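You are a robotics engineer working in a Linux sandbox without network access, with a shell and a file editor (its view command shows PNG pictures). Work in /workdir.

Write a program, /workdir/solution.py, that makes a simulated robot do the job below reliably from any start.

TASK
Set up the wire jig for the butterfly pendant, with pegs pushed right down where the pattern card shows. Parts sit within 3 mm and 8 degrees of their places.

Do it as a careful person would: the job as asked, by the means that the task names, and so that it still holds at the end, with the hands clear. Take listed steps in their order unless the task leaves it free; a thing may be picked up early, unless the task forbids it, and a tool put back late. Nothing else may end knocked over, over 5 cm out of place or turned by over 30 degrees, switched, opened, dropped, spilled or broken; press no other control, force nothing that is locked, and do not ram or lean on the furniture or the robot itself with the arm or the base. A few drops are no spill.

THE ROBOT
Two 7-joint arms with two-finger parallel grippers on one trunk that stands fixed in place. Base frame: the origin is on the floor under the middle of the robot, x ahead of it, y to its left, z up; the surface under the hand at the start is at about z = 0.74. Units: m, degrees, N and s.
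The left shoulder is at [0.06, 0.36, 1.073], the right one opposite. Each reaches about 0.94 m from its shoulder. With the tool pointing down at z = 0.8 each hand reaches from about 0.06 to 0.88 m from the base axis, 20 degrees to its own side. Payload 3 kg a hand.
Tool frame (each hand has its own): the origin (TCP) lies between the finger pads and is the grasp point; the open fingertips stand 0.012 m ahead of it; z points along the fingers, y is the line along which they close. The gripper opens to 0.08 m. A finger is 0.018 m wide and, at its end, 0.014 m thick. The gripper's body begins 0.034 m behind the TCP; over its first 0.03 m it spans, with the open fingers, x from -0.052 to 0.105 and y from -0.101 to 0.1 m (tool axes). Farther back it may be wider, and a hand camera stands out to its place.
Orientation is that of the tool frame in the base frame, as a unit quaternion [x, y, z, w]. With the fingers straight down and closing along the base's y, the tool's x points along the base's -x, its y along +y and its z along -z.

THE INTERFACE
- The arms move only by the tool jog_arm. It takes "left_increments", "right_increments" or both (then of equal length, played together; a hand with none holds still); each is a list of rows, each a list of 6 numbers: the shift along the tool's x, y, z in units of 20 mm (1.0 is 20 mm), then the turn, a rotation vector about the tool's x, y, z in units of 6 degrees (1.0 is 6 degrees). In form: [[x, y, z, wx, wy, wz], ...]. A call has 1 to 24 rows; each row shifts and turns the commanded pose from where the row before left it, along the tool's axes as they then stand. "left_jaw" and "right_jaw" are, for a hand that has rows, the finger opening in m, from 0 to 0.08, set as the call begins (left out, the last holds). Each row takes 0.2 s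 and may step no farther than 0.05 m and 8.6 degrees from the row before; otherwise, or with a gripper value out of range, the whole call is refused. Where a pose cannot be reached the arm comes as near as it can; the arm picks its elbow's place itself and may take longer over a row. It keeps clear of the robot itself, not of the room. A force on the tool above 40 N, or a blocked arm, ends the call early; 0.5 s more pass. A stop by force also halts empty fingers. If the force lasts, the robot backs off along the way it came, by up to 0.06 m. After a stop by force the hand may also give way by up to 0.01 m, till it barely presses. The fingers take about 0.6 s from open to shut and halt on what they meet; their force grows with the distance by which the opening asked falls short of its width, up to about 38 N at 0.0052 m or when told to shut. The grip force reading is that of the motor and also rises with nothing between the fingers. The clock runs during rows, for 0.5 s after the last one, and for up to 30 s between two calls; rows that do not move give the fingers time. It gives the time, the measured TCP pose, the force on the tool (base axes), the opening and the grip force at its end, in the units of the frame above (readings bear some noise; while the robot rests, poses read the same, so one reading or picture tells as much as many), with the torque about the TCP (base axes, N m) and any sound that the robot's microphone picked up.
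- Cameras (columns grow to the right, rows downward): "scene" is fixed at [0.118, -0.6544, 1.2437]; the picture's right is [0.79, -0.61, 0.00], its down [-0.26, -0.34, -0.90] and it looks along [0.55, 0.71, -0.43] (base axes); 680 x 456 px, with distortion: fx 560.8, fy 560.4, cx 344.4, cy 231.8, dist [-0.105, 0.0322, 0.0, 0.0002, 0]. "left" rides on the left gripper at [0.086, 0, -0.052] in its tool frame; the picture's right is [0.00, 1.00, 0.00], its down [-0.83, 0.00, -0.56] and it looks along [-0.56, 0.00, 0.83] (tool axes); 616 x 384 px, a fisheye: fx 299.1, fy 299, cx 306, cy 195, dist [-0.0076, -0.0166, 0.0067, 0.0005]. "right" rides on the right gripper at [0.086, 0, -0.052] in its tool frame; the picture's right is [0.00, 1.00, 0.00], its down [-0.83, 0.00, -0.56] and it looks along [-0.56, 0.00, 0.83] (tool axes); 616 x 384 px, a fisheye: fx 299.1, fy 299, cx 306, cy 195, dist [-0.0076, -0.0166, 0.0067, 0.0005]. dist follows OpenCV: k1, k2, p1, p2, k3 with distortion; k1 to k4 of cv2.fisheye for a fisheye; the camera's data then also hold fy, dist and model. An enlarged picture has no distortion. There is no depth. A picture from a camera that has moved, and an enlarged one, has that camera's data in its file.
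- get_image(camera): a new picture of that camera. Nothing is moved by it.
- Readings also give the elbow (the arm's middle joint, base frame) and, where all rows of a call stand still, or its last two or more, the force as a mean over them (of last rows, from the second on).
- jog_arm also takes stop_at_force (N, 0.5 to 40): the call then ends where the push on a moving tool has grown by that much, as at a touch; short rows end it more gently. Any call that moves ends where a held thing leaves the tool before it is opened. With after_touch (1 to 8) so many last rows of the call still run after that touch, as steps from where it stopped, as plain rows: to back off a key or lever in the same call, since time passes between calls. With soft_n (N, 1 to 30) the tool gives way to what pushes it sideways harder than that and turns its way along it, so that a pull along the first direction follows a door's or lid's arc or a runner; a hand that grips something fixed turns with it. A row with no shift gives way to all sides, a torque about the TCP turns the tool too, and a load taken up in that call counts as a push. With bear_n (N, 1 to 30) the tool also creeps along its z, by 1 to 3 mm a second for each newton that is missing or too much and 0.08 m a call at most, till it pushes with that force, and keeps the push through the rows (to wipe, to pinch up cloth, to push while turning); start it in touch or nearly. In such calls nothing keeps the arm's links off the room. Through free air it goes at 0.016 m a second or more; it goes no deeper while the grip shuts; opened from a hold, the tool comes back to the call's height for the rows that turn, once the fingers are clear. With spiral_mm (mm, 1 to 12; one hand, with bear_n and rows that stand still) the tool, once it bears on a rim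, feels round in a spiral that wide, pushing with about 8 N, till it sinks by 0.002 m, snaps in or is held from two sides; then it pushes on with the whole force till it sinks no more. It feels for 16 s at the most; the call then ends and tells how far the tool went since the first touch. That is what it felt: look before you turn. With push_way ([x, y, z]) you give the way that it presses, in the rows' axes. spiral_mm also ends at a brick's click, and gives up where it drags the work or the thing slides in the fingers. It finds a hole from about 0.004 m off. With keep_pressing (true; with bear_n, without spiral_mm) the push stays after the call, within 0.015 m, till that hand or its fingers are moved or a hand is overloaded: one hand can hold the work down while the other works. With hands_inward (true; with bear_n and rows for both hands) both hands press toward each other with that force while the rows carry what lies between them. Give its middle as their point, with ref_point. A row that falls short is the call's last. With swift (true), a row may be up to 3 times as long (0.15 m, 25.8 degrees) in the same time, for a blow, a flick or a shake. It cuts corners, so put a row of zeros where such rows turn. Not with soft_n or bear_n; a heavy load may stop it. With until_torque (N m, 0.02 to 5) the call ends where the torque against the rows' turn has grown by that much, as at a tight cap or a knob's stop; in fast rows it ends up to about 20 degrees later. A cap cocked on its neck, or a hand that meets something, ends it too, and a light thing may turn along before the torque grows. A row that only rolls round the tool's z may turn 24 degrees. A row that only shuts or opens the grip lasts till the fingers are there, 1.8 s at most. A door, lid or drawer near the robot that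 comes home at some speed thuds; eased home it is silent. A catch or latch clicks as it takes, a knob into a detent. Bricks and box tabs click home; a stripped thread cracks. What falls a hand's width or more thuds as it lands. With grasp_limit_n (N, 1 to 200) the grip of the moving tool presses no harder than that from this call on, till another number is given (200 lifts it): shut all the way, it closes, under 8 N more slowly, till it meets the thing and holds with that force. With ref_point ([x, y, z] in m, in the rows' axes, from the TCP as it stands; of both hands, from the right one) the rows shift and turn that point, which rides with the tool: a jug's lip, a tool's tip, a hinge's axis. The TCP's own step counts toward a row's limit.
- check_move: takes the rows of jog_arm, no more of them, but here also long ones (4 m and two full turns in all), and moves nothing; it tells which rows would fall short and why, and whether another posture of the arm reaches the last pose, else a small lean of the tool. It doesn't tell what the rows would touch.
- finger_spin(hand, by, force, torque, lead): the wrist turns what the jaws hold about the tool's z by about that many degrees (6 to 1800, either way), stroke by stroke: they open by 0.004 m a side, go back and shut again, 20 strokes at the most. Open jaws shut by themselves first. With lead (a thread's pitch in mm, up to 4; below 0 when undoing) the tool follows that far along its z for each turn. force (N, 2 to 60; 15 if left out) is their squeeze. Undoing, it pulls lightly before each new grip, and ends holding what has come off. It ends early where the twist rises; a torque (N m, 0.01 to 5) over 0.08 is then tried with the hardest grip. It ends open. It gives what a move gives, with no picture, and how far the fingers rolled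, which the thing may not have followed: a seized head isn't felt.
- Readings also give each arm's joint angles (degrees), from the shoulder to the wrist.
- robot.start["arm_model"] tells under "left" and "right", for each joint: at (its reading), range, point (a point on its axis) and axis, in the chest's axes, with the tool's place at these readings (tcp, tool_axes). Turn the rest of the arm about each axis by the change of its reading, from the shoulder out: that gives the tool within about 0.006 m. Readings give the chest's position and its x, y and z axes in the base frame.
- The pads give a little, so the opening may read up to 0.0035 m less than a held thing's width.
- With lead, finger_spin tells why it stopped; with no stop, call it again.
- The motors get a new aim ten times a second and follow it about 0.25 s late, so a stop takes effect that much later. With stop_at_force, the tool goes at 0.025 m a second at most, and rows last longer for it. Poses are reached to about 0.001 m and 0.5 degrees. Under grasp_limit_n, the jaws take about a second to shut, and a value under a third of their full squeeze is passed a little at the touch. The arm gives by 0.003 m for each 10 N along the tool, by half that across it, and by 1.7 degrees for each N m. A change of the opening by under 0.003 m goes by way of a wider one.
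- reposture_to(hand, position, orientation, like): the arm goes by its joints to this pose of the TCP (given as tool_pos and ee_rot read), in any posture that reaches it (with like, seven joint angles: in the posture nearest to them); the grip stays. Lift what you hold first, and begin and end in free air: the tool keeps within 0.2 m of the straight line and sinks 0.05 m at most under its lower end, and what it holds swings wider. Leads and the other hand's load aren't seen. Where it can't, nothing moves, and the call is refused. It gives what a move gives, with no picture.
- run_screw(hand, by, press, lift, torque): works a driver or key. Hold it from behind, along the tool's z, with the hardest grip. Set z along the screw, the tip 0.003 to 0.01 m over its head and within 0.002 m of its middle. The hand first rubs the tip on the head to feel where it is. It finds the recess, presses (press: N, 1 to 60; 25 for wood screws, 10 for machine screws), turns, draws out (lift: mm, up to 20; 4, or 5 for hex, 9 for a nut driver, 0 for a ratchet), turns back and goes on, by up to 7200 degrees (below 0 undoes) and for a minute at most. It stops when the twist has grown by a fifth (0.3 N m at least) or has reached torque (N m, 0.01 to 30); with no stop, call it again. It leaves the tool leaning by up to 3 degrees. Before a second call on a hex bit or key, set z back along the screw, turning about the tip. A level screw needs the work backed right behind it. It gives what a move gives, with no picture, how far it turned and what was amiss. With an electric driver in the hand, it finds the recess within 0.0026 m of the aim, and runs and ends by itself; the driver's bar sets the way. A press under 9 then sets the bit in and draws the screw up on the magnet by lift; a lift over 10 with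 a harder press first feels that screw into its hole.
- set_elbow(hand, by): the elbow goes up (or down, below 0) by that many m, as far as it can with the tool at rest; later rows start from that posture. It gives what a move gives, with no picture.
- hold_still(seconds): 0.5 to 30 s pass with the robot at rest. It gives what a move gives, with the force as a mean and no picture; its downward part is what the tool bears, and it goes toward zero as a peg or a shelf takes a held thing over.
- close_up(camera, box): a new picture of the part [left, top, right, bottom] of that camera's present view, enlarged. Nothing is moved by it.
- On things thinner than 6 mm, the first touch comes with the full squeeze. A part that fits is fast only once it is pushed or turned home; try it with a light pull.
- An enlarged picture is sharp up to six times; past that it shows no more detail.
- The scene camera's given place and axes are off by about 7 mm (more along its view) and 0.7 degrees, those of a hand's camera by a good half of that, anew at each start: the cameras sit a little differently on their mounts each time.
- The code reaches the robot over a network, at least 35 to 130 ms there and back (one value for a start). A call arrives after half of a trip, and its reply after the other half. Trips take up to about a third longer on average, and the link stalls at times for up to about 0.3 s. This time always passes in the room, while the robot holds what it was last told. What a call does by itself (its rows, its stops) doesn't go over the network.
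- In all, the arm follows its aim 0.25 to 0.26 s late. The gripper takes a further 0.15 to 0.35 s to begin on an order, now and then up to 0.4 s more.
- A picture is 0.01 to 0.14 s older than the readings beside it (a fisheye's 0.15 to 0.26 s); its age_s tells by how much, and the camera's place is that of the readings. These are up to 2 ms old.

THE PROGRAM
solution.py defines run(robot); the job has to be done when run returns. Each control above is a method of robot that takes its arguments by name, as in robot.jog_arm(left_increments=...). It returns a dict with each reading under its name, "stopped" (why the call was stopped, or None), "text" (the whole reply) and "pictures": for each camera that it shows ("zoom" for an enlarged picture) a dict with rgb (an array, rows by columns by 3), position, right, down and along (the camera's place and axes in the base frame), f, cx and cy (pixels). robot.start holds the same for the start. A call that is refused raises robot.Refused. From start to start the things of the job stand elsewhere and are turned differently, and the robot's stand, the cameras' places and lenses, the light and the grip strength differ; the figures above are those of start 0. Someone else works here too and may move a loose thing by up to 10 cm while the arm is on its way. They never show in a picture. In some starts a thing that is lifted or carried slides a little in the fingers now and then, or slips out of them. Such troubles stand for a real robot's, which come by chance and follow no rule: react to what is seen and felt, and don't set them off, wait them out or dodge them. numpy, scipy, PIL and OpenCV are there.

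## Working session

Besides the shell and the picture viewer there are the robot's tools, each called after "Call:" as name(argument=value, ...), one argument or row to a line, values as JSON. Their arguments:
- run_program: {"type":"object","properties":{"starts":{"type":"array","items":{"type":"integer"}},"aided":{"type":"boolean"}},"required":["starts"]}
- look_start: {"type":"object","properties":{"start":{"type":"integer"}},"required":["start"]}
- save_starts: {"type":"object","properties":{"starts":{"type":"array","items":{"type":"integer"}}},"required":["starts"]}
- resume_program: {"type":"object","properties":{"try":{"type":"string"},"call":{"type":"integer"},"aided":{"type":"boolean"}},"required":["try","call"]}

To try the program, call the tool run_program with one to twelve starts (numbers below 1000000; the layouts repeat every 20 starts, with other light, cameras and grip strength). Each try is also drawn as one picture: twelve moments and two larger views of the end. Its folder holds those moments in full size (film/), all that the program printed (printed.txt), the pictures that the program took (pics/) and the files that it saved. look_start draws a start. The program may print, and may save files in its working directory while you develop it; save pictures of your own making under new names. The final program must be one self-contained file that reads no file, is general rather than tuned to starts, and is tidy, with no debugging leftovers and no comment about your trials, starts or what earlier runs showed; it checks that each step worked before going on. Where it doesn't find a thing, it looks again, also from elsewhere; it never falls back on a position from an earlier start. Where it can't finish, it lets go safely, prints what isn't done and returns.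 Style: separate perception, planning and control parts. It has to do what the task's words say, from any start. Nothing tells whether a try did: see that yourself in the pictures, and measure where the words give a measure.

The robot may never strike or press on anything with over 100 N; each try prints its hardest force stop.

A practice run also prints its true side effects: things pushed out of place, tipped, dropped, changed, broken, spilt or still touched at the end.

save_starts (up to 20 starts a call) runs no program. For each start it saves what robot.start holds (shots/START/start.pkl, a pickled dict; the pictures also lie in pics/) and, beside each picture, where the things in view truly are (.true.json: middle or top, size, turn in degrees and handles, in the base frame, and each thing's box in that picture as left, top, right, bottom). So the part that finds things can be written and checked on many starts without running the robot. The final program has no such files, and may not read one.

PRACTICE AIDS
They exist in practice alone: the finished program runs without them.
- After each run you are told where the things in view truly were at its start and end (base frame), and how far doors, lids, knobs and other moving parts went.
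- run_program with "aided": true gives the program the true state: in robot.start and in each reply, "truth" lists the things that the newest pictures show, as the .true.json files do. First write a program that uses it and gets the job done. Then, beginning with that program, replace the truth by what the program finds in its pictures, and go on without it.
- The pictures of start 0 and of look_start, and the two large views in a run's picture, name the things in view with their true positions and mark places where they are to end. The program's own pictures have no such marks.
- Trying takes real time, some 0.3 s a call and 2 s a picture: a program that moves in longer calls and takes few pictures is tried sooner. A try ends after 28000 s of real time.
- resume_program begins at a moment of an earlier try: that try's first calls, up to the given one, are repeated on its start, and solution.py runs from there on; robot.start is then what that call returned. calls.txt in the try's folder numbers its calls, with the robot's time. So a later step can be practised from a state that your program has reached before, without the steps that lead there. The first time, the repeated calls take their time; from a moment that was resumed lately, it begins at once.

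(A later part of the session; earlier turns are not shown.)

```bash
cd /workdir && cat src/30_plate.py src/35_card.py
```

```text
# ----------------------------------------------------------------------------
# Perception: the plate, and the hand cameras' calibration on its holes
# ----------------------------------------------------------------------------

ALL_CELLS = np.array(list(itertools.product(range(COLUMNS), range(ROWS))))


def cell_offsets(cells, pitch=PITCH):
    """Places of (column, row) cells in a frame at the grid's middle; row A is at +y."""
    cells = np.asarray(cells, float)
    x = (cells[..., 0] - (COLUMNS - 1) / 2) * pitch
    y = ((ROWS - 1) / 2 - cells[..., 1]) * pitch
    return np.stack([x, y, np.zeros_like(x)], axis=-1)


def cell_name(cell):
    return f"{'ABCDEFG'[cell[1]]}{cell[0] + 1}"


def dark_spots(view, frame, half_size, pitch, contrast):
    """Small dark spots on an even ground in the x-y plane of a frame, in that frame."""
    flat, points = view.rectified(frame, half_size, pitch / 26)
    shade = cv2.GaussianBlur(flat[..., 0].astype(np.float32), (0, 0), 1.3) + 4.0
    ring = np.array([np.roll(shade, (round(8 * np.sin(a)), round(8 * np.cos(a))), (0, 1))
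                     for a in np.arange(12) * np.pi / 6])
    darkest = ring.min(axis=0)
    peaks = (shade < (1 - contrast) * darkest) & (shade == ndimage.minimum_filter(shade, 7))
    peaks &= ring.max(axis=0) - darkest < 0.8 * (darkest - shade)
    middles = cv2.connectedComponentsWithStats(cv2.dilate(peaks.astype(np.uint8), np.ones((5, 5))))[3][1:]
    columns, rows = np.round(middles).astype(int).T
    return frame.to_local(points[rows, columns])


def grow_lattice(spots, seed, step_x, step_y):
    """Integer coordinates of the spots that lie on the lattice through a seed spot."""
    index = (spots - seed) @ np.linalg.inv(np.array([step_x, step_y]))
    for reach in (1, 2, 4, 8, 8):
        nearest = np.round(index)
        on_grid = (np.abs(index - nearest).max(axis=1) < 0.17) & (np.abs(nearest).max(axis=1) <= reach)
        if on_grid.sum() < 5:
            return None
        if reach <= 2:
            padded = np.column_stack([spots, np.ones(len(spots))])
            index = padded @ np.linalg.lstsq(padded[on_grid], nearest[on_grid], rcond=None)[0]
        else:
            homography = cv2.findHomography(spots[on_grid], nearest[on_grid])[0]
            if homography is None:
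                return None
            index = cv2.perspectiveTransform(spots[None], homography)[0]
    return np.flatnonzero(on_grid), nearest[on_grid].astype(int)


def full_grid(members, index):
    """Cells of lattice members that span the whole grid, else None; half a turn stays open."""
    for turned in (index, index[:, ::-1] * [1, -1]):
        best = None
        for origin in itertools.product(np.unique(turned[:, 0]), np.unique(turned[:, 1])):
            inside = np.all((turned >= origin) & (turned < np.add(origin, (COLUMNS, ROWS))), axis=1)
            if best is None or inside.sum() > best[0].sum():
                best = inside, turned[inside] - origin
        inside, cells = best
        borders = [(cells[:, 0] == 0), (cells[:, 0] == COLUMNS - 1), (cells[:, 1] == 0), (cells[:, 1] == ROWS - 1)]
        if inside.sum() >= 25 and (~inside).sum() <= 5 and min(b.sum() for b in borders) >= 2:
            return members[inside], cells
    return None


def find_grid(spots, pitch):
    """Indices and cells of the spots that form a whole grid of about this pitch, or None."""
    if len(spots) < 25:
        return None
    flat = spots[:, :2].copy()
    gaps, neighbours = cKDTree(flat).query(flat, 5)
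    unevenness = np.ptp(gaps[:, 1:], axis=1) + 0.2 * np.abs(gaps[:, 1] - pitch)
    for seed in np.argsort(unevenness)[:10]:
        step = flat[neighbours[seed, 1]] - flat[seed]
        lattice = grow_lattice(flat, flat[seed], step, np.array([step[1], -step[0]]))
        grid = lattice and full_grid(*lattice)
        if grid and 0.65 < np.linalg.norm(step) / pitch < 1.45:
            return grid
    return None


def level_fit(cells, points):
    """The level frame that carries these cells to these points."""
    local = cell_offsets(cells)
    a, b = local - local.mean(axis=0), points - points.mean(axis=0)
    yaw = np.degrees(np.arctan2(np.sum(a[:, 0] * b[:, 1] - a[:, 1] * b[:, 0]), np.sum(a[:, :2] * b[:, :2])))
    return Pose(points.mean(axis=0) - rot("z", yaw) @ local.mean(axis=0), rot("z", yaw))


def hole_rim_centre(view, grey, point):
    """Middle of the circular rim round a dark spot, or None if the rim is not a hole's."""
    angles = np.arange(24) * np.pi / 12
    spokes = np.column_stack([np.cos(angles), np.sin(angles), np.zeros(24)])
    radii = np.linspace(0.0, 0.0052, 53)
    for _ in range(2):
        pixels = view.project(point + spokes[:, None] * radii[:, None])
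        if not view.contains(pixels).all():
            return None
        profile = sample(grey, pixels)
        if profile[:, :8].mean() > 0.8 * np.percentile(profile[:, -6:], 10):
            return None
        slope = np.maximum(np.gradient(profile, axis=1), 0)[:, 12:44] ** 4 + 1e-9
        rim = (slope @ radii[12:44]) / slope.sum(axis=1)
        design = np.column_stack([spokes[:, :2], np.ones(24)])
        fit = np.linalg.lstsq(design, rim, rcond=None)[0]
        point = point + [fit[0], fit[1], 0.0]
    is_round = np.std(rim - design @ fit) < 0.0003 and abs(fit[2] - HOLE_RADIUS) < 0.0008
    return point if is_round else None


def glyph(character, size=24):
    canvas = np.zeros((120, 120), np.uint8)
    cv2.putText(canvas, character, (20, 95), cv2.FONT_HERSHEY_SIMPLEX, 3.0, 255, 12)
    x, y, w, h = cv2.boundingRect(canvas)
    side = int(h * 1.5)
    patch = cv2.getRectSubPix(canvas, (side, side), (x + w / 2, y + h / 2))
    return cv2.GaussianBlur(cv2.resize(patch, (size, size), interpolation=cv2.INTER_AREA), (0, 0), 1.0)


def label_score(view, cells, pixels):
    """How well the print round the grid reads as 1 to 9 and A to G for this numbering."""
    points = view.on_level(pixels, TABLE_Z + PLATE_SIZE[2])
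    homography = cv2.findHomography(cells.astype(float), points[:, :2])[0]
    labels = [(str(c + 1), (c, r)) for c in range(COLUMNS) for r in (-0.93, ROWS - 0.07)]
    labels += [("ABCDEFG"[r], (c, r)) for r in range(ROWS) for c in (-0.93, COLUMNS - 0.07)]
    offsets = np.dstack(np.meshgrid(*[(np.arange(30) - 14.5) / 24] * 2))
    grey = grey_of(view.rgb)
    scores = []
    for character, place in labels:
        flat = cv2.perspectiveTransform(offsets + place, homography)
        patch = view.project(np.dstack([flat, np.full((30, 30), points[0, 2])]))
        if view.contains(patch).all():
            match = cv2.matchTemplate(sample(grey, patch), glyph(character).astype(np.float32), cv2.TM_CCOEFF_NORMED)
            scores.append(match.max())
    return np.mean(scores) if scores else 0.0


def find_holes(view, near, reach):
    """The plate's holes in a view, as (cells, pixels) numbered by the printed labels, or None."""
    spots = near + dark_spots(view, Pose(near, np.eye(3)), (reach, reach), PITCH, 0.2)
    grid = find_grid(spots, PITCH)
    if grid is None:
        return None
    members, cells = grid
    options = [cells, [COLUMNS - 1, ROWS - 1] - cells]
    scores = [label_score(view, option, view.project(spots[members])) for option in options]
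    if abs(scores[0] - scores[1]) < 0.08:
        return None
    return refine_holes(view, options[int(np.argmax(scores))], spots[members])


def refine_holes(view, cells, points):
    grey = grey_of(view.rgb)
    rims = [hole_rim_centre(view, grey, point) for point in points]
    good = [k for k, rim in enumerate(rims) if rim is not None]
    if len(good) < 8:
        return None
    return cells[good], view.project(np.array([rims[k] for k in good]))


def fit_plate(sightings, mounts=()):
    """Plate frame from (hand, view, cells, pixels) sightings.

    The camera mounts of the hands named in `mounts` are fitted along with it.
    Returns the frame, those mounts' corrections and each sighting's error in pixels.
    """
    _, view, cells, pixels = sightings[-1]
    guess = level_fit(cells, view.on_level(pixels, TABLE_Z + PLATE_SIZE[2]))

    def unpack(x):
        corrections = {hand: Pose.from_vector(x[4 + 6 * k:]) for k, hand in enumerate(mounts)}
        return Pose(guess.p + x[:3], guess.R @ rot("z", np.degrees(x[3]))), corrections

    def errors(x):
        plate, corrections = unpack(x)
        for hand, view, cells, pixels in sightings:
            camera = view.stated @ corrections[hand] if hand in corrections else view.pose
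            yield (view.project_local(camera.to_local(plate.to_world(cell_offsets(cells)))) - pixels).ravel()

    def residuals(x):
        return np.concatenate([*errors(x), [x[2] / 0.0005], x[4:] / 0.01])

    x = least_squares(residuals, np.zeros(4 + 6 * len(mounts)), x_scale=0.001, loss="soft_l1").x
    return (*unpack(x), [np.sqrt(np.mean(e ** 2)) for e in errors(x)])


# ----------------------------------------------------------------------------
# Perception: the pattern card
# ----------------------------------------------------------------------------

CARD_INKS = {None: (1.0, 1.0, 1.0), "gold": (0.95, 0.78, 0.33), "blue": (0.22, 0.42, 0.9),
             "red": (0.87, 0.22, 0.22), "green": (0.2, 0.65, 0.33), "black": (0.22, 0.22, 0.24)}


def card_frame(place, yaw, slope=CARD_SLOPE):
    """Frame at the middle of the card's grid: x along the rows, y up the card."""
    return Pose(np.asarray(place, float), rot("z", yaw - 90) @ rot("x", slope))


def card_corners(card):
    return card.to_world([(x, y, 0.0) for x, y in itertools.product(*CARD_EDGES.T)])


def find_card(view):
    """The card's frame from the grid of dots printed on it, or None."""
    guess = card_frame(view.on_level(view.centre, TABLE_Z + CARD_GRID_HEIGHT), heading(view.pose.R[:, 2]))
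    spots = dark_spots(view, guess, (0.35, 0.2), CARD_PITCH, 0.07)
    grid = find_grid(spots, CARD_PITCH)
    if grid is None:
        return None
    members, cells = grid
    if np.cov(spots[members, 1], cells[:, 1])[0, 1] > 0:
        cells = [COLUMNS - 1, ROWS - 1] - cells
    pixels = view.project(guess.to_world(spots[members]))

    def errors(x):
        return (view.project(card_frame(x[:3], *x[3:]).to_world(cell_offsets(cells, CARD_PITCH))) - pixels).ravel()

    fit = least_squares(errors, [*guess.p, heading(view.pose.R[:, 2]), CARD_SLOPE], loss="soft_l1", f_scale=0.5)
    stands_on_table = abs(fit.x[2] - guess.p[2]) < 0.008
    return card_frame(fit.x[:3], *fit.x[3:]) if stands_on_table and np.median(np.abs(fit.fun)) < 1 else None


def read_pattern(view, card):
    """Peg colour for each cell that bears a disc, or None if some cell is unclear."""
    angles = np.arange(12) * np.pi / 6
    ring = CARD_PITCH * np.column_stack([np.cos(angles), np.sin(angles), np.zeros(12)])
    middles = cell_offsets(ALL_CELLS, CARD_PITCH)[:, None]
    if not view.sees(card.to_world(middles)).all():
        return None
    ink = np.median(sample(view.rgb, view.project(card.to_world(middles + 0.2 * ring))), axis=1)
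    paper = np.percentile(sample(view.rgb, view.project(card.to_world(middles + 0.72 * ring))), 70, axis=1)
    misfit = np.linalg.norm((ink / (paper + 1))[:, None] - np.array(list(CARD_INKS.values())), axis=2)
    ranked = np.sort(misfit, axis=1)
    if np.any(ranked[:, 0] > 0.8 * ranked[:, 1]):
        return None
    colours = [list(CARD_INKS)[k] for k in misfit.argmin(axis=1)]
    return {tuple(cell): colour for cell, colour in zip(ALL_CELLS.tolist(), colours) if colour} or None
```

```bash
cd /workdir && cat src/40_pegs.py src/45_scene.py
```

```text
# ----------------------------------------------------------------------------
# Perception: pegs
# ----------------------------------------------------------------------------

def circle(centre, axis, radius, count=20):
    first = unit(np.cross(axis, np.eye(3)[np.argmin(np.abs(axis))]))
    angles = np.arange(count)[:, None] * 2 * np.pi / count
    return centre + radius * (np.cos(angles) * first + np.sin(angles) * np.cross(axis, first))


@dataclass(eq=False)
class Peg:
    """A peg by its shoulder, where the pin leaves the head, and its axis towards the pin's tip."""
    colour: str
    shoulder: np.ndarray
    axis: np.ndarray

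    @property
    def radius(self):
        return HEAD_RADIUS[self.colour]

    @property
    def middle(self):
        return self.at(-HEAD_LENGTH / 2)

    @property
    def upright(self):
        return self.axis[2] < -0.9

    @property
    def lying(self):
        return abs(self.axis[2]) <= 0.9

    def at(self, distance):
        return self.shoulder + distance * self.axis

    def carried_by(self, motion):
        return Peg(self.colour, motion.to_world(self.shoulder), motion.R @ self.axis)

    def parts(self):
        ring = circle(0.0, self.axis, 1.0)
        head = [(-HEAD_LENGTH, self.radius - 0.0008), (0.0008 - HEAD_LENGTH, self.radius), (0.0, self.radius)]
        pin = [(0.0, PIN_RADIUS), (PIN_LENGTH - 0.002, PIN_RADIUS), (PIN_LENGTH, PIN_RADIUS / 2)]
        return [np.vstack([self.at(along) + radius * ring for along, radius in part]) for part in (head, pin)]

    def surface(self):
        head = [circle(self.at(along), self.axis, self.radius) for along in np.linspace(-HEAD_LENGTH, 0, 10)]
        pin = [circle(self.at(along), self.axis, PIN_RADIUS, 8) for along in np.linspace(0, PIN_LENGTH - 0.002, 8)]
        return np.vstack([*head, *pin, circle(self.at(PIN_LENGTH), self.axis, PIN_RADIUS / 2, 8)])


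def paint_likeness(rgb, colour, ground=None):
    """From 0 to 1, how much each pixel looks like a peg of this colour."""
    red, green, blue = cv2.split(rgb.astype(np.float32) / 255)
    value = np.maximum(np.maximum(red, green), blue)
    scale = value + 0.03
    if colour == "gold":
        return ramp((green - blue) / scale, 0.28, 0.40) * ramp((red - green) / scale, -0.14, -0.05)
    if colour == "red":
        return ramp((red - np.maximum(green, blue)) / scale, 0.36, 0.60)
    if colour == "green":
        return ramp((green - np.maximum(red, blue)) / scale, 0.10, 0.30)
    if colour == "blue":
        return ramp((blue - green) / scale, 0.14, 0.34) * ramp((green - red) / scale, -0.02, 0.14)
    saturation = (value - np.minimum(np.minimum(red, green), blue)) / scale
    shade = value * (1 + 3 * np.clip(tints(rgb)[0], -0.03, 0.12)) + 0.6 * np.maximum(saturation - 0.22, 0)
    limit = np.clip(0.62 * (np.percentile(shade, 35) if ground is None else ground), 0.15, 0.34)
    return ramp(shade, 1.25 * limit, 0.75 * limit)


def peg_patch(view, colour, point, step, slabs=()):
    """A patch weighted for a peg; a slab may hide the peg, and its shaded side may pass for black."""
    patch = Patch(view, point, 0.036, step)
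    patch.weigh(paint_likeness(patch.rgb, colour))
    for slab in slabs:
        top = patch.cover([slab.corners()[:4]]) > 0
        if not slab.covers(point, -0.008):
            patch.weight[top] = np.maximum(patch.weight[top], -0.1)
        if colour == "black":
            sides = (patch.cover([slab.corners()]) > 0) & ~top
            patch.weight[sides] = np.minimum(patch.weight[sides], 0.0)
    return patch


def resting_peg(colour, stance, place):
    """A peg at rest with its head's middle over place[:2]; lying, it points towards place[2] degrees."""
    manner, floor = stance
    if manner == "lying":
        height, axis = HEAD_RADIUS[colour], np.array([np.cos(np.radians(place[2])), np.sin(np.radians(place[2])), 0.0])
    else:
        height, axis = HEAD_LENGTH / 2 + PIN_LENGTH * (manner == "on its pin"), UP if manner == "on its head" else -UP
    return Peg(colour, np.array([place[0], place[1], floor + height]) + axis * HEAD_LENGTH / 2, axis)


def stances_near(point, slabs):
    """The (manner, floor height) pairs in which a peg could rest near a point."""
    tops = [slab.top for slab in slabs if slab.covers(point, 0.012)]
    loose = itertools.product(("on its pin", "on its head", "lying"), tops + [TABLE_Z])
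    return [("seated", top) for top in tops] + list(loose)


def can_rest(peg, stance, slabs):
    if stance[1] == TABLE_Z:
        return not any(slab.covers(peg.middle, 0.002) for slab in slabs)
    return any(slab.top == stance[1] and slab.covers(peg.middle, -0.012 * (stance[0] == "seated")) for slab in slabs)


@dataclass
class Sighting:
    """What one view says about one peg: for each stance, the best placing and its merit."""
    colour: str
    pegs: dict
    merits: dict
    agreement: float
    distance: float
    weight: float


def sight_peg(view, colour, point, slabs):
    """Try a peg's outline in each stance on the blob at a point; None if none fits."""
    patch = peg_patch(view, colour, point, 0.0005, slabs)

    def placed(stance, shift, yaw):
        height = resting_peg(colour, stance, (0, 0, 0)).middle[2]
        return resting_peg(colour, stance, (*patch.on_level(patch.middle + shift, height)[:2], yaw))

    pegs, scores = {}, {}
    for stance in stances_near(point, slabs):
        for yaw in range(0, 360, 12) if stance[0] == "lying" else [0]:
            score, shift = patch.best_shift(placed(stance, np.zeros(2), yaw).parts(), 14)
            if score > scores.get(stance, 0) and can_rest(placed(stance, shift, yaw), stance, slabs):
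                pegs[stance], scores[stance] = placed(stance, shift, yaw), score
    if not pegs:
        return None
    best = max(scores, key=scores.get)
    agreement = patch.agreement(pegs[best].parts(), 4)
    merits = {stance: score / scores[best] for stance, score in scores.items()}
    distance = np.linalg.norm(point - view.pose.p)
    weight = agreement * (view.focal[0] / distance) ** 2
    return Sighting(colour, pegs, merits, agreement, distance, weight) if agreement > 0.45 else None


def refine_peg(view, peg, stance, slabs):
    """The exact place of a peg whose stance is known."""
    patch = peg_patch(view, peg.colour, peg.middle, 0.00025, slabs)
    count = 3 if peg.lying else 2
    place = best_near(lambda x: patch.score(resting_peg(peg.colour, stance, x).parts()),
                      [*peg.middle[:2], heading(peg.axis)][:count], [0.001, 0.001, 6][:count])
    return resting_peg(peg.colour, stance, place)


class Track:
    """One peg as known from all its sightings; parallax between them helps to tell its stance."""

    def __init__(self, sighting):
        self.colour, self.sightings = sighting.colour, []
        self.stance = self.peg = None
        self.failures = 0
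        self.add(sighting)

    @property
    def confidence(self):
        return sum(sighting.agreement for sighting in self.sightings)

    def gap_to(self, sighting):
        nearest = self.sightings[-1]
        gaps = [np.linalg.norm(peg.middle - nearest.pegs[stance].middle)
                for stance, peg in sighting.pegs.items() if stance in nearest.pegs]
        return min(gaps, default=np.inf) if sighting.colour == self.colour else np.inf

    def add(self, sighting):
        """Take in a sighting; the last one in the list gives the place."""
        if sighting.distance < CLOSE_RANGE:
            unchanged = sighting.merits.get(self.stance, 0) > 0.8
            self.sightings = (self.sightings[-3:] if unchanged else []) + [sighting]
        else:
            self.sightings.append(sighting)
            self.sightings.sort(key=lambda s: s.weight)
        self.stance = max(self.sightings[-1].pegs, key=self._support)
        self.peg = self.sightings[-1].pegs[self.stance]

    def _support(self, stance):
        place = self.sightings[-1].pegs[stance].middle
        merit = np.average([s.merits.get(stance, 0.5) for s in self.sightings], weights=[s.weight for s in self.sightings])
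        spread = np.mean([np.linalg.norm(s.pegs[stance].middle - place) if stance in s.pegs else 0.01 for s in self.sightings])
        unusual = stance[0] == "on its head" or stance[1] > TABLE_Z and stance[0] != "seated"
        return merit - 30 * spread - 0.1 * unusual


def steepness(view, point):
    return angle_between(point - view.pose.p, -UP)


def coloured_spots(view):
    """(colour, point at peg height) for each peg-sized blob that a view shows from above."""
    below = np.array([*view.pose.p[:2], TABLE_Z + 0.015])
    reach = 1.2 * (view.pose.p[2] - below[2])
    flat, points = view.rectified(Pose(below, np.eye(3)), (reach, reach), 0.0015)
    seen = view.sees(points) & (np.linalg.norm(points - below, axis=-1) < reach)
    ground = cv2.medianBlur(np.ascontiguousarray(flat[..., 1]), 41) / 255 * 1.2
    for colour, radius in HEAD_RADIUS.items():
        likeness = (paint_likeness(flat, colour, ground) * seen).astype(np.float32)
        blob = cv2.GaussianBlur(likeness, (0, 0), 400 * radius) - cv2.GaussianBlur(likeness, (0, 0), 1700 * radius)
        for point in points[(blob > 0.22) & (blob == ndimage.maximum_filter(blob, 15))]:
            if view.sees(circle(point, UP, radius + 0.005)).all():
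                yield colour, point


# ----------------------------------------------------------------------------
# Perception: peg blocks and everything else on the table
# ----------------------------------------------------------------------------

@dataclass(eq=False)
class Slab:
    """The plate or a peg block; its frame lies in the middle of its top face."""
    frame: Pose
    size: np.ndarray

    @property
    def top(self):
        return TABLE_Z + self.size[2]

    def corners(self):
        shares = [(x, y, z) for z in (0, -1) for x in (-0.5, 0.5) for y in (-0.5, 0.5)]
        return self.frame.to_world(shares * self.size)

    def covers(self, points, margin=0.0):
        return np.all(np.abs(self.frame.to_local(points)[..., :2]) < self.size[:2] / 2 + margin, axis=-1)


def level_grid(step, height):
    x, y = np.meshgrid(np.arange(*WORK_AREA[0], step), np.arange(*WORK_AREA[1], step), indexing="ij")
    return np.dstack([x, y, np.full_like(x, height)])


def wood_likeness(rgb):
    green, warm = tints(rgb)
    return ramp(warm - green, 0.0, 0.25)


def block_at(place):
    return Slab(Pose(np.array([*place[:2], TABLE_Z + BLOCK_SIZE[2]]), rot("z", place[2])), BLOCK_SIZE)


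def fit_block(views, place):
    """The wooden block that the views show near (x, y, yaw), or None."""
    middle = block_at(place).frame.p
    patches = [Patch(view, middle, 0.14, 0.001) for view in views]
    for patch in patches:
        patch.weigh(wood_likeness(patch.rgb))

    def score(x):
        return sum(patch.score([block_at(x).corners()]) for patch in patches) - np.abs(x - place) @ [3000, 3000, 3]

    block = block_at(best_near(score, place, [0.005, 0.005, 4]))
    return block if max(patch.agreement([block.corners()], 6) for patch in patches) > 0.5 else None


def find_blocks(views):
    points = level_grid(0.004, TABLE_Z + BLOCK_SIZE[2])
    seen = np.array([view.sees(points) for view in views])
    wood = np.array([wood_likeness(sample(view.rgb, view.project(points))) for view in views])
    mask = ((wood * seen).sum(axis=0) > 0.6 * seen.sum(axis=0) + 0.1).astype(np.uint8)
    blocks = []
    for outline in cv2.findContours(mask, cv2.RETR_LIST, cv2.CHAIN_APPROX_SIMPLE)[0]:
        (column, row), sides, angle = cv2.minAreaRect(outline)
        if np.abs(np.multiply(sides, 0.004) - BLOCK_SIZE[:2]).max() < 0.03:
            middle = points[int(row), int(column)]
            above = sorted((view for view in views if view.sees(middle)), key=lambda view: steepness(view, middle))
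            blocks.append(above and fit_block(above[:3], [*middle[:2], -angle]))
    return [block for block in blocks if block]


def behind_card(card, eye, points, margin=0.0):
    """Whether the card stands between an eye and the points."""
    eye, points = card.to_local(eye), card.to_local(points)
    depth = np.minimum(points[..., 2:], -1e-9)
    crossing = (eye + (points - eye) * eye[2] / (eye[2] - depth))[..., :2]
    on_card = np.all((crossing > CARD_EDGES[0] - margin) & (crossing < CARD_EDGES[1] + margin), axis=-1)
    return on_card & (points[..., 2] < 0)


def table_and_cloth(view):
    """Masks of the pixels that show the bare table, and of those that show coloured cloth."""
    green, warm = tints(cv2.GaussianBlur(view.rgb, (0, 0), 1.0))
    likely = (green > 0.03) & (green < 0.2) & (np.abs(warm) < 0.4)
    usual_green, usual_warm = (np.median(tint[likely]) if likely.any() else 0.0 for tint in (green, warm))
    table = (green > 0.4 * usual_green) & (green < usual_green + 0.08) & (np.abs(warm - usual_warm) < 0.25)
    cloth = (np.abs(green - usual_green / 2) > 0.13) & (warm < usual_warm - 0.05)
    return table, cv2.morphologyEx(cloth.astype(np.uint8), cv2.MORPH_CLOSE, np.ones((15, 15))) > 0


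def clutter_heights(views, card, slabs):
    """Heights over the work area: a cloth rises as a heap from its rim, and the table's surroundings count as tall."""
    def broad(mask):
        return ndimage.binary_dilation(ndimage.binary_erosion(mask, iterations=4), iterations=7, mask=mask)

    floor = level_grid(CLUTTER_STEP, TABLE_Z + 0.005)
    seen, table, cloth = np.zeros((3, *floor.shape[:2]), bool)
    for view in views:
        pixels = np.clip(np.round(view.project(floor)), 0, view.size - 1).astype(int)
        visible = view.sees(floor) & ~behind_card(card, view.pose.p, floor, 0.005)
        visible &= np.linalg.norm((floor - view.pose.p)[..., :2], axis=-1) < 0.45
        shows_table, shows_cloth = (mask[pixels[..., 1], pixels[..., 0]] for mask in table_and_cloth(view))
        seen, table, cloth = seen | visible, table | visible & shows_table, cloth | visible & shows_cloth
    known = [slab.covers(floor, 0.01) for slab in slabs] + [behind_card(card, card.p + 100 * UP, floor, 0.01)]
    covered = seen & ~table & ~np.any(known, axis=0)
    heaps = ndimage.binary_fill_holes(broad(covered & cloth))
    inward = CLUTTER_STEP * ndimage.distance_transform_edt(heaps)
    return np.minimum(inward + 10 * inward ** 2, 0.13) + TALL * broad(covered & ~heaps & (floor[..., 0] > 0.4))


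class Scene:
    """What is known of the table."""

    def __init__(self):
        self.plate = self.card = self.pattern = None
        self.blocks, self.tracks = [], []
        self.heights = np.zeros(level_grid(CLUTTER_STEP, TABLE_Z).shape[:2])
        self.seated = {}

    @property
    def slabs(self):
        return [self.plate] + self.blocks

    def hole(self, cell):
        return self.plate.frame.to_world(cell_offsets(cell))

    def open_cells(self, colour=None):
        return [cell for cell, wanted in self.pattern.items() if cell not in self.seated and colour in (None, wanted)]

    def seated_pegs(self):
        return [Peg(colour, self.hole(cell), -UP) for cell, colour in self.seated.items()]

    def in_the_open(self, view, point):
        """Whether a point seen in a view is neither print on the card nor a fleck on the clutter."""
        index = np.round((circle(point, UP, 0.012)[:, :2] - np.array(WORK_AREA)[:, 0]) / CLUTTER_STEP).astype(int)
        inside = np.all((index >= 0) & (index < self.heights.shape))
        return inside and np.mean(self.heights[tuple(index.T)] > 0) < 0.8 and not behind_card(self.card, view.pose.p, point)

    def observe(self, view):
        """Bring the loose pegs up to date with a view; returns the tracks that it shows."""
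        shown = []
        for colour, point in coloured_spots(view):
            ray = unit(point - view.pose.p)
            if any(peg.colour == colour and np.linalg.norm(np.cross(peg.middle - point, ray)) < 0.008
                   for peg in self.seated_pegs() + [track.peg for track in shown]):
                continue
            sighting = self.in_the_open(view, point) and sight_peg(view, colour, point, self.slabs)
            if not sighting:
                continue
            track = min(self.tracks, key=lambda track: track.gap_to(sighting), default=None)
            if track and track.gap_to(sighting) < 0.009:
                track.add(sighting)
            else:
                track = Track(sighting)
                self.tracks.append(track)
            shown.append(track)
        self.tracks = [track for track in self.tracks if track in shown or not self._ought_to_show(view, track.peg)]
        return shown

    @staticmethod
    def _ought_to_show(view, peg):
        near = np.linalg.norm(peg.middle - view.pose.p) < CLOSE_RANGE and steepness(view, peg.middle) < 30
        return near and view.sees(circle(peg.middle, UP, 0.025)).all()
```

```bash
cd /workdir && cat src/60_plan.py src/65_grasps.py src/70_control.py
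```

```text
# ----------------------------------------------------------------------------
# Planning: reach, clearance, viewpoints and routes
# ----------------------------------------------------------------------------

def tool_turn(yaw=0.0, lean=0.0, roll=0.0):
    """Tool axes, fingers down; with lean the fingertips point ahead and the camera dips."""
    return rot("z", yaw) @ rot("x", roll) @ rot("y", -lean) @ TOOL_DOWN


def viewing_pose(point, distance, turn, elevation=22.0):
    """Tool pose that has a point at this distance and this angle off the tool's axis in its camera."""
    ray = rot("y", -elevation) @ UP
    return Pose(point - turn @ (CAMERA_MOUNT.p + distance * ray), turn)


class Reach:
    """What one arm can reach, and paths that keep its last joint within its range."""

    def __init__(self, name, readings):
        self.side = SIDE[name]
        self.shoulder = np.add(readings["chest position"], readings["arm_model"][name]["point"][0])

    def bearing(self, point):
        return heading(point - self.shoulder)

    def split(self, pose):
        """A tool orientation as a tilt vector and a yaw that is unwrapped along the wrist's range."""
        axis = np.cross(-UP, pose.R[:, 2])
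        tilt = axis / max(np.linalg.norm(axis), 1e-9) * angle_between(-UP, pose.R[:, 2])
        level = Rotation.from_rotvec(-tilt, degrees=True).as_matrix() @ pose.R
        middle = self.bearing(pose.p - 0.207 * pose.R[:, 2]) - 45 * self.side
        twist = wrap(heading(-level[:, 0]) - middle)
        return tilt, middle + twist, twist

    def stretch(self, pose):
        """Distance from the shoulder to the wrist."""
        offset = pose.to_local(self.shoulder)
        return np.hypot(np.hypot(offset[0], offset[1]) - 0.088, offset[2] + 0.207)

    def strain(self, pose):
        """Zero for an easy pose, growing towards the limits, infinite beyond them."""
        stretch, twist = self.stretch(pose), abs(self.split(pose)[2])
        if not 0.26 < stretch < 0.712 or twist > 150:
            return np.inf
        return max(0, (stretch - 0.66) / 0.04) ** 2 + max(0, (0.33 - stretch) / 0.06) ** 2 + max(0, (twist - 110) / 40) ** 2

    def awkwardness(self, pose):
        """A mild preference for having the camera on the shoulder's side of the hand."""
        return abs(self.split(pose)[1] - self.bearing(pose.p)) / 300

    def path(self, start, end, step):
        (tilt_a, yaw_a, _), (tilt_b, yaw_b, _) = self.split(start), self.split(end)
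        turn = np.hypot(np.linalg.norm(tilt_b - tilt_a), yaw_b - yaw_a)
        count = int(max(1, np.ceil(np.linalg.norm(end.p - start.p) / step), np.ceil(turn / 6.5)))
        for s in np.arange(1, count + 1) / count:
            tilt = Rotation.from_rotvec(tilt_a + s * (tilt_b - tilt_a), degrees=True).as_matrix()
            yield Pose(start.p + s * (end.p - start.p), tilt @ tool_turn(yaw_a + s * (yaw_b - yaw_a)))


# The hand without its fingers as boxes (low corner, high corner) in the tool frame.
HAND_BOXES = [((-0.022, -0.102, -0.110), (0.022, 0.102, -0.034)), ((-0.033, -0.100, -0.110), (0.033, 0.100, -0.060)),
              ((-0.053, -0.020, -0.090), (0.000, 0.020, -0.045)), ((0.000, -0.022, -0.095), (0.116, 0.022, -0.046)),
              ((-0.060, -0.060, -0.300), (0.060, 0.060, -0.100))]


def hand_boxes(opening):
    boxes = list(HAND_BOXES)
    for half_width, thickness, back, front in ((0.009, 0.014, -0.006, FINGERTIP), (0.0105, 0.020, -0.018, -0.006),
                                               (0.0105, 0.028, -0.034, -0.018)):
        for inner in (opening / 2, -opening / 2 - thickness):
            boxes.append(((-half_width, inner, back), (half_width, inner + thickness, front)))
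    return np.array(boxes)


def box_points(low, high, step):
    axes = [np.linspace(a, b, 1 + int(np.ceil((b - a) / step))) for a, b in zip(low, high)]
    return np.stack(np.meshgrid(*axes), axis=-1).reshape(-1, 3)


def slab_points(slab):
    half = slab.size * [0.5, 0.5, 0.0]
    rim = box_points(-half, half, 0.003)
    rim = rim[np.any(np.abs(rim[:, :2]) > half[:2] - 1e-6, axis=1)]
    return slab.frame.to_world(np.vstack([rim, rim - 0.009 * UP, box_points(-half, half, 0.012)]))


class Obstacles:
    """Points on everything that a hand must keep off, in groups with a least and an easy distance."""

    def __init__(self, scene, apart_from=None):
        self.pegs = scene.seated_pegs() + [track.peg for track in scene.tracks
                                           if track is not apart_from and track.confidence > 0.7]
        tops = (level_grid(CLUTTER_STEP, TABLE_Z) + scene.heights[..., None] * UP)
        cliff = scene.heights - ndimage.minimum_filter(scene.heights, 3)
        clutter = [tops[(scene.heights > 0) & (scene.heights < TALL)]]
        clutter += [tops[cliff > depth] - depth * UP for depth in np.arange(0.015, TALL, 0.015)]
        card = scene.card.to_world(box_points([*CARD_EDGES[0], 0], [*CARD_EDGES[1], 0], 0.007))
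        self.groups = [(np.vstack([slab_points(slab) for slab in scene.slabs]), 0.0008, 0.004),
                       (np.vstack([np.zeros((0, 3))] + [part for peg in self.pegs for part in peg.parts()]), 0.001, 0.008),
                       (card, 0.002, 0.016), (np.vstack(clutter), 0.0, 0.014)]

    def distances(self, pose, opening):
        """For each group, how far the hand is from it, up to 0.03 m."""
        boxes = hand_boxes(opening)
        found = []
        for points, _, _ in self.groups:
            local = pose.to_local(points)
            local = local[np.all((local > boxes[:, 0].min(axis=0) - 0.03) & (local < boxes[:, 1].max(axis=0) + 0.03), axis=1)]
            beyond = np.maximum(boxes[:, None, 0] - local, local - boxes[:, None, 1])
            signed = np.sqrt(np.sum(np.maximum(beyond, 0) ** 2, axis=2)) + np.minimum(beyond.max(axis=2), 0)
            found.append(signed.min(initial=0.03))
        return np.array(found)

    def tightness(self, pose, opening, leeway=0.0):
        """Zero with room to spare, infinite where the hand would touch something."""
        least, easy = np.array([group[1:] for group in self.groups]).T
        distances = self.distances(pose, opening)
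        if np.any(distances < least - leeway):
            return np.inf
        return 3 * np.sum(np.maximum((easy - distances) / (easy - least), 0) ** 2)

    def free_spot(self, near):
        """A point on the bare table, between the arms, with room all round it."""
        spots = box_points((0.44, -0.24, TABLE_Z), (0.58, 0.24, TABLE_Z), 0.02)
        room = cKDTree(np.vstack([group[0] for group in self.groups])[:, :2]).query(spots[:, :2])[0]
        return spots[np.argmax(np.minimum(room, 0.08) - 0.05 * np.linalg.norm(spots - near, axis=1))]


def cheapest(options, extra_cost):
    """(total, option) that is least among (cost, option) pairs; extra_cost is never negative."""
    best = np.inf, None
    for cost, option in sorted(options, key=lambda pair: pair[0]):
        if cost >= best[0]:
            break
        best = min(best, (cost + extra_cost(option), option), key=lambda pair: pair[0])
    return best


def plan_viewpoint(reach, obstacles, point, distance):
    """(cost, pose) from which the hand's camera looks at a point from nearly straight above."""
    options = []
    for turn, lean, elevation, extra in itertools.product(range(-180, 180, 30), (-10, 0, 12, 24), (12, 24), (0, 0.04)):
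        pose = viewing_pose(point, distance + extra, tool_turn(reach.bearing(point) + turn, lean), elevation)
        options.append((reach.strain(pose) + ((lean + elevation) / 15) ** 2 + abs(turn) / 120 + 20 * extra, pose))
    return cheapest(options, lambda pose: obstacles.tightness(pose, 0.08, -0.015))


def plan_route(reach, obstacles, start, end, opening):
    """Waypoints from one pose over the table to another: up, across and down."""
    wanted = np.minimum(np.minimum(obstacles.distances(start, opening), obstacles.distances(end, opening)) - 0.002, 0.02)
    for height, farthest in ((0.83, 1.0), (0.88, 1.0), (0.88, 0.68), (0.94, 0.68), (1.0, 0.6)):
        rises = [pose.shifted(max(height - pose.p[2], 0) * UP) for pose in (start, end)]
        drawn_in = [pose.shifted([min(farthest - pose.p[0], 0), 0, 0]) for pose in rises]
        route = [rises[0], *drawn_in, rises[1], end]
        poses = [pose for a, b in zip(route, route[1:-1]) for pose in reach.path(a, b, 0.03)]
        if all(np.all(obstacles.distances(pose, opening) >= wanted) for pose in poses):
            break
    return route


# ----------------------------------------------------------------------------
# Planning: grasps, and how each peg gets to its hole
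# ----------------------------------------------------------------------------

HOVER = 0.04
RELEASE_PLAY = 0.005


@dataclass
class Grasp:
    """A tool pose on a peg, the jaw's opening on the way in, and the width that it closes on."""
    pose: Pose
    opening: float
    width: float


@dataclass
class Plan:
    """Which hand picks a peg up and how; which hand sets it where, or none if it is only moved."""
    picker: str
    grasp: Grasp
    placer: str = None
    cell: tuple = None
    lean: float = 0.0


def pinch(point, turn, depth, aside=0.0):
    """Tool pose with a point so far behind the fingertips and so far off the pads' middle line."""
    return Pose(point - turn @ [aside, 0.0, FINGERTIP - depth], turn)


def head_pinch(peg, turn):
    """Tool pose that holds a head from its top end and stays clear of the shoulder's plane."""
    sine, _, cosine = np.abs(peg.axis @ turn)
    half_hold = (HEAD_LENGTH - 0.004 - FINGER_HALF_WIDTH * sine) / 2
    return pinch(peg.at(half_hold - HEAD_LENGTH), turn, half_hold / cosine)


def head_grasps(peg, lean):
    for yaw in range(0, 360, 15):
        yield 0.0, Grasp(head_pinch(peg, tool_turn(yaw, lean)), 2 * peg.radius + 0.009, 2 * peg.radius)


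def pin_grasps(peg):
    """Grasps that leave the head free for the other hand."""
    if peg.lying:
        for turn, roll, opening in itertools.product((0, 180), (0, -7, 7), (0.016, 0.011)):
            axes = tool_turn(heading(peg.axis) + turn, 0, roll)
            room = peg.radius - 0.0015 - (opening / 2 + 0.014) * np.sin(np.radians(abs(roll)))
            pose = pinch(peg.at(FINGER_HALF_WIDTH + 0.002), axes, min(room, 0.006))
            yield abs(roll) / 6 + 0.5 * (opening < 0.016), Grasp(pose, opening, 2 * PIN_RADIUS)
    else:
        for yaw in range(0, 360, 15):
            yield 0.0, Grasp(pinch(peg.at(0.0085), tool_turn(yaw, 18), 0.0042), 0.014, 2 * PIN_RADIUS)


def squeeze(surface, pose):
    """(cost, centred pose, width) of closing the pads on a thing given by points on its surface."""
    local = pose.to_local(surface)
    local = local[(np.abs(local[:, 0]) < FINGER_HALF_WIDTH + 0.001) & (local[:, 2] < FINGERTIP + 0.001)]
    if len(local) < 2:
        return np.inf, pose, 0.0
    low, high = local[:, 1].min(), local[:, 1].max()
    contacts = np.array([local[np.abs(local[:, 1] - face) < 0.0004].mean(axis=0) for face in (low, high)])
    skew = angle_between(contacts[1] - contacts[0], np.array([0.0, 1.0, 0.0]))
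    inset = min(FINGER_HALF_WIDTH - np.abs(contacts[:, 0]).max(), FINGERTIP - contacts[:, 2].max())
    cost = (skew / 20) ** 2 + (max(0.005 - inset, 0) / 0.0025) ** 2 if skew < 30 and inset > 0.0018 else np.inf
    return cost, pose.shifted(pose.R[:, 1] * (low + high) / 2), high - low


def shifting_grasps(peg):
    """Any grasps that will do for moving a peg out of a tight or distant place."""
    if not peg.lying:
        upright = Peg(peg.colour, peg.middle - HEAD_LENGTH / 2 * UP, -UP)
        for lean in (0, 10, 20, 27):
            yield from ((lean / 20, grasp) for _, grasp in head_grasps(upright, lean))
        return
    surface = peg.surface()
    for turn, lean in itertools.product(range(0, 360, 10), (0, 10, -10, 18, -20, -30)):
        axes = tool_turn(heading(peg.axis) + turn, lean)
        sine, cosine = np.sin(np.radians(lean)), np.cos(np.radians(lean))
        for aside in np.arange(-0.008, 0.0081, 0.002):
            depth = min((peg.radius - 0.0015 - FINGER_HALF_WIDTH * abs(sine) + aside * sine) / cosine, 0.007)
            cost, pose, width = squeeze(surface, pinch(peg.middle, axes, depth, aside))
            yield cost + abs(lean) / 30, Grasp(pose, width + 0.009, width)
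            yield cost + abs(lean) / 30 + 0.6, Grasp(pose, width + 0.005, width)


def insertion_pose(held, hole, yaw):
    """Tool pose that seats a peg, given in the tool frame, upright in a hole."""
    turn = tool_turn(yaw, np.degrees(np.arctan2(held.axis[0], held.axis[2])))
    return Pose(hole - turn @ held.shoulder, turn)


def handover_poses(giver, held, lean, spot):
    """Poses in which the giver offers the head at a spot and the other hand holds it."""
    side = SIDE[giver]
    tilt = (180 - angle_between(UP, -held.axis) + lean) / 2
    turn = rot("x", -side * tilt) @ tool_turn(-90 * side * np.sign(held.axis[0]))
    offer = Pose(spot - turn @ held.shoulder, turn)
    return offer, head_pinch(held.carried_by(offer), rot("x", side * tilt) @ tool_turn(90 * side))


class Planner:
    """Chooses hands, grasps and holes for one peg among the obstacles."""

    def __init__(self, scene, reaches, track):
        self.scene, self.reaches, self.peg = scene, reaches, track.peg
        self.obstacles = Obstacles(scene, track)
        self.leeway = min(0.001 * track.failures, 0.003)

    def _best(self, hand, grasps):
        reach = self.reaches[hand]
        options = [(cost + reach.strain(grasp.pose) + reach.awkwardness(grasp.pose), grasp) for cost, grasp in grasps]
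        return cheapest(options, lambda grasp: self.obstacles.tightness(grasp.pose, grasp.opening, self.leeway))

    def insertion(self, hand, held, cell):
        """(cost, grasp as it is when the peg is seated)."""
        hole, width = self.scene.hole(cell), 2 * held.radius
        if any(np.linalg.norm((np.vstack(peg.parts()) - hole)[:, :2], axis=1).min() < held.radius + 0.003
               for peg in self.obstacles.pegs):
            return np.inf, None
        return self._best(hand, [(0.0, Grasp(insertion_pose(held, hole, yaw), width + RELEASE_PLAY, width))
                                 for yaw in range(0, 360, 15)])

    def _best_cell(self, hand, lean):
        """(cost, cell); each hand favours the holes that are far from the other one."""
        upright = Peg(self.peg.colour, np.zeros(3), -UP)
        held = upright.carried_by(head_pinch(upright, tool_turn(0, lean)).inverse())
        options = [(0.5 + 5 * SIDE[hand] * (self.scene.plate.frame.p[1] - self.scene.hole(cell)[1]), cell)
                   for cell in self.scene.open_cells(self.peg.colour)]
        return cheapest(options, lambda cell: self.insertion(hand, held, cell)[0])

    def _ways(self):
        shifting = [option for option in shifting_grasps(self.peg) if option[0] < np.inf]
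        for hand in self.reaches:
            if self.peg.upright:
                picks = [(hand, lean, *self._best(hand, head_grasps(self.peg, lean))) for lean in (0, 8, 15, 20, 24)]
            else:
                pick = self._best(hand, pin_grasps(self.peg))
                picks = [(OTHER[hand], lean, *pick) for lean in (15, 20, 24)]
            for placer, lean, pick_cost, grasp in picks:
                if grasp:
                    cell_cost, cell = self._best_cell(placer, lean)
                    yield pick_cost + cell_cost + (lean / 20) ** 2, Plan(hand, grasp, placer, cell, lean)
            cost, grasp = self._best(hand, shifting)
            yield cost + (8.0 if self.peg.upright else 4.0), Plan(hand, grasp)

    def plan(self):
        return cheapest(self._ways(), lambda plan: 2 * max(0.0, -SIDE[plan.picker] * self.peg.shoulder[1]))[1]


# ----------------------------------------------------------------------------
# Control: one arm with its gripper and camera
# ----------------------------------------------------------------------------

class Setback(Exception):
    """A step did not work out; the job takes stock and tries again."""


class Arm:
    def __init__(self, robot, name, readings):
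        self.robot, self.name, self.readings = robot, name, readings
        self.reach = Reach(name, readings)
        self.aim = self.pose
        self.correction = None

    @property
    def pose(self):
        turn = Rotation.from_quat(self.readings[f"{self.name}_ee_rot"]).as_matrix()
        return Pose(np.array(self.readings[f"{self.name}_tool_pos"], float), turn)

    @property
    def opening(self):
        return self.readings[f"{self.name}_grip_width"]

    @property
    def force(self):
        return np.array(self.readings[f"{self.name}_ft_force"], float)

    def jog(self, rows, jaw=None, **options):
        """Play rows; returns why the robot stopped early, or None."""
        if jaw is not None:
            options[f"{self.name}_jaw"] = float(np.clip(jaw, 0.0, 0.08))
        for first in range(0, len(rows), 24):
            options[f"{self.name}_increments"] = np.asarray(rows[first:first + 24], float).tolist()
            reply = self.robot.jog_arm(**options)
            self.readings.update(reply)
            if reply["stopped"]:
                self.aim = self.pose
                return reply["stopped"]
        return None

    def move(self, *waypoints, step=0.04, rest=0, **options):
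        """Go through the waypoints; returns why the robot stopped early, or None."""
        rows = []
        for waypoint in waypoints:
            for pose in self.reach.path(self.aim, waypoint, step):
                change = self.aim.inverse() @ pose
                rows.append(np.r_[change.p / 0.02, Rotation.from_matrix(change.R).as_rotvec(degrees=True) / 6])
                self.aim = pose
        stopped = self.jog(rows + [np.zeros(6)] * rest, **options)
        if len(rows) > 3 and np.linalg.norm(self.force) < 3:
            drift = self.aim.inverse() @ self.pose
            self.aim = self.aim @ Pose.from_vector(0.25 * np.r_[drift.p, Rotation.from_matrix(drift.R).as_rotvec()])
        return stopped

    def picture(self):
        return View(self.robot.get_image(camera=self.name)["pictures"][self.name], self.pose, self.opening, self.correction)

    def close_up(self, box):
        reply = self.robot.close_up(camera=self.name, box=[int(round(v)) for v in box])
        return View(reply["pictures"]["zoom"], self.pose, self.opening, self.correction)
```

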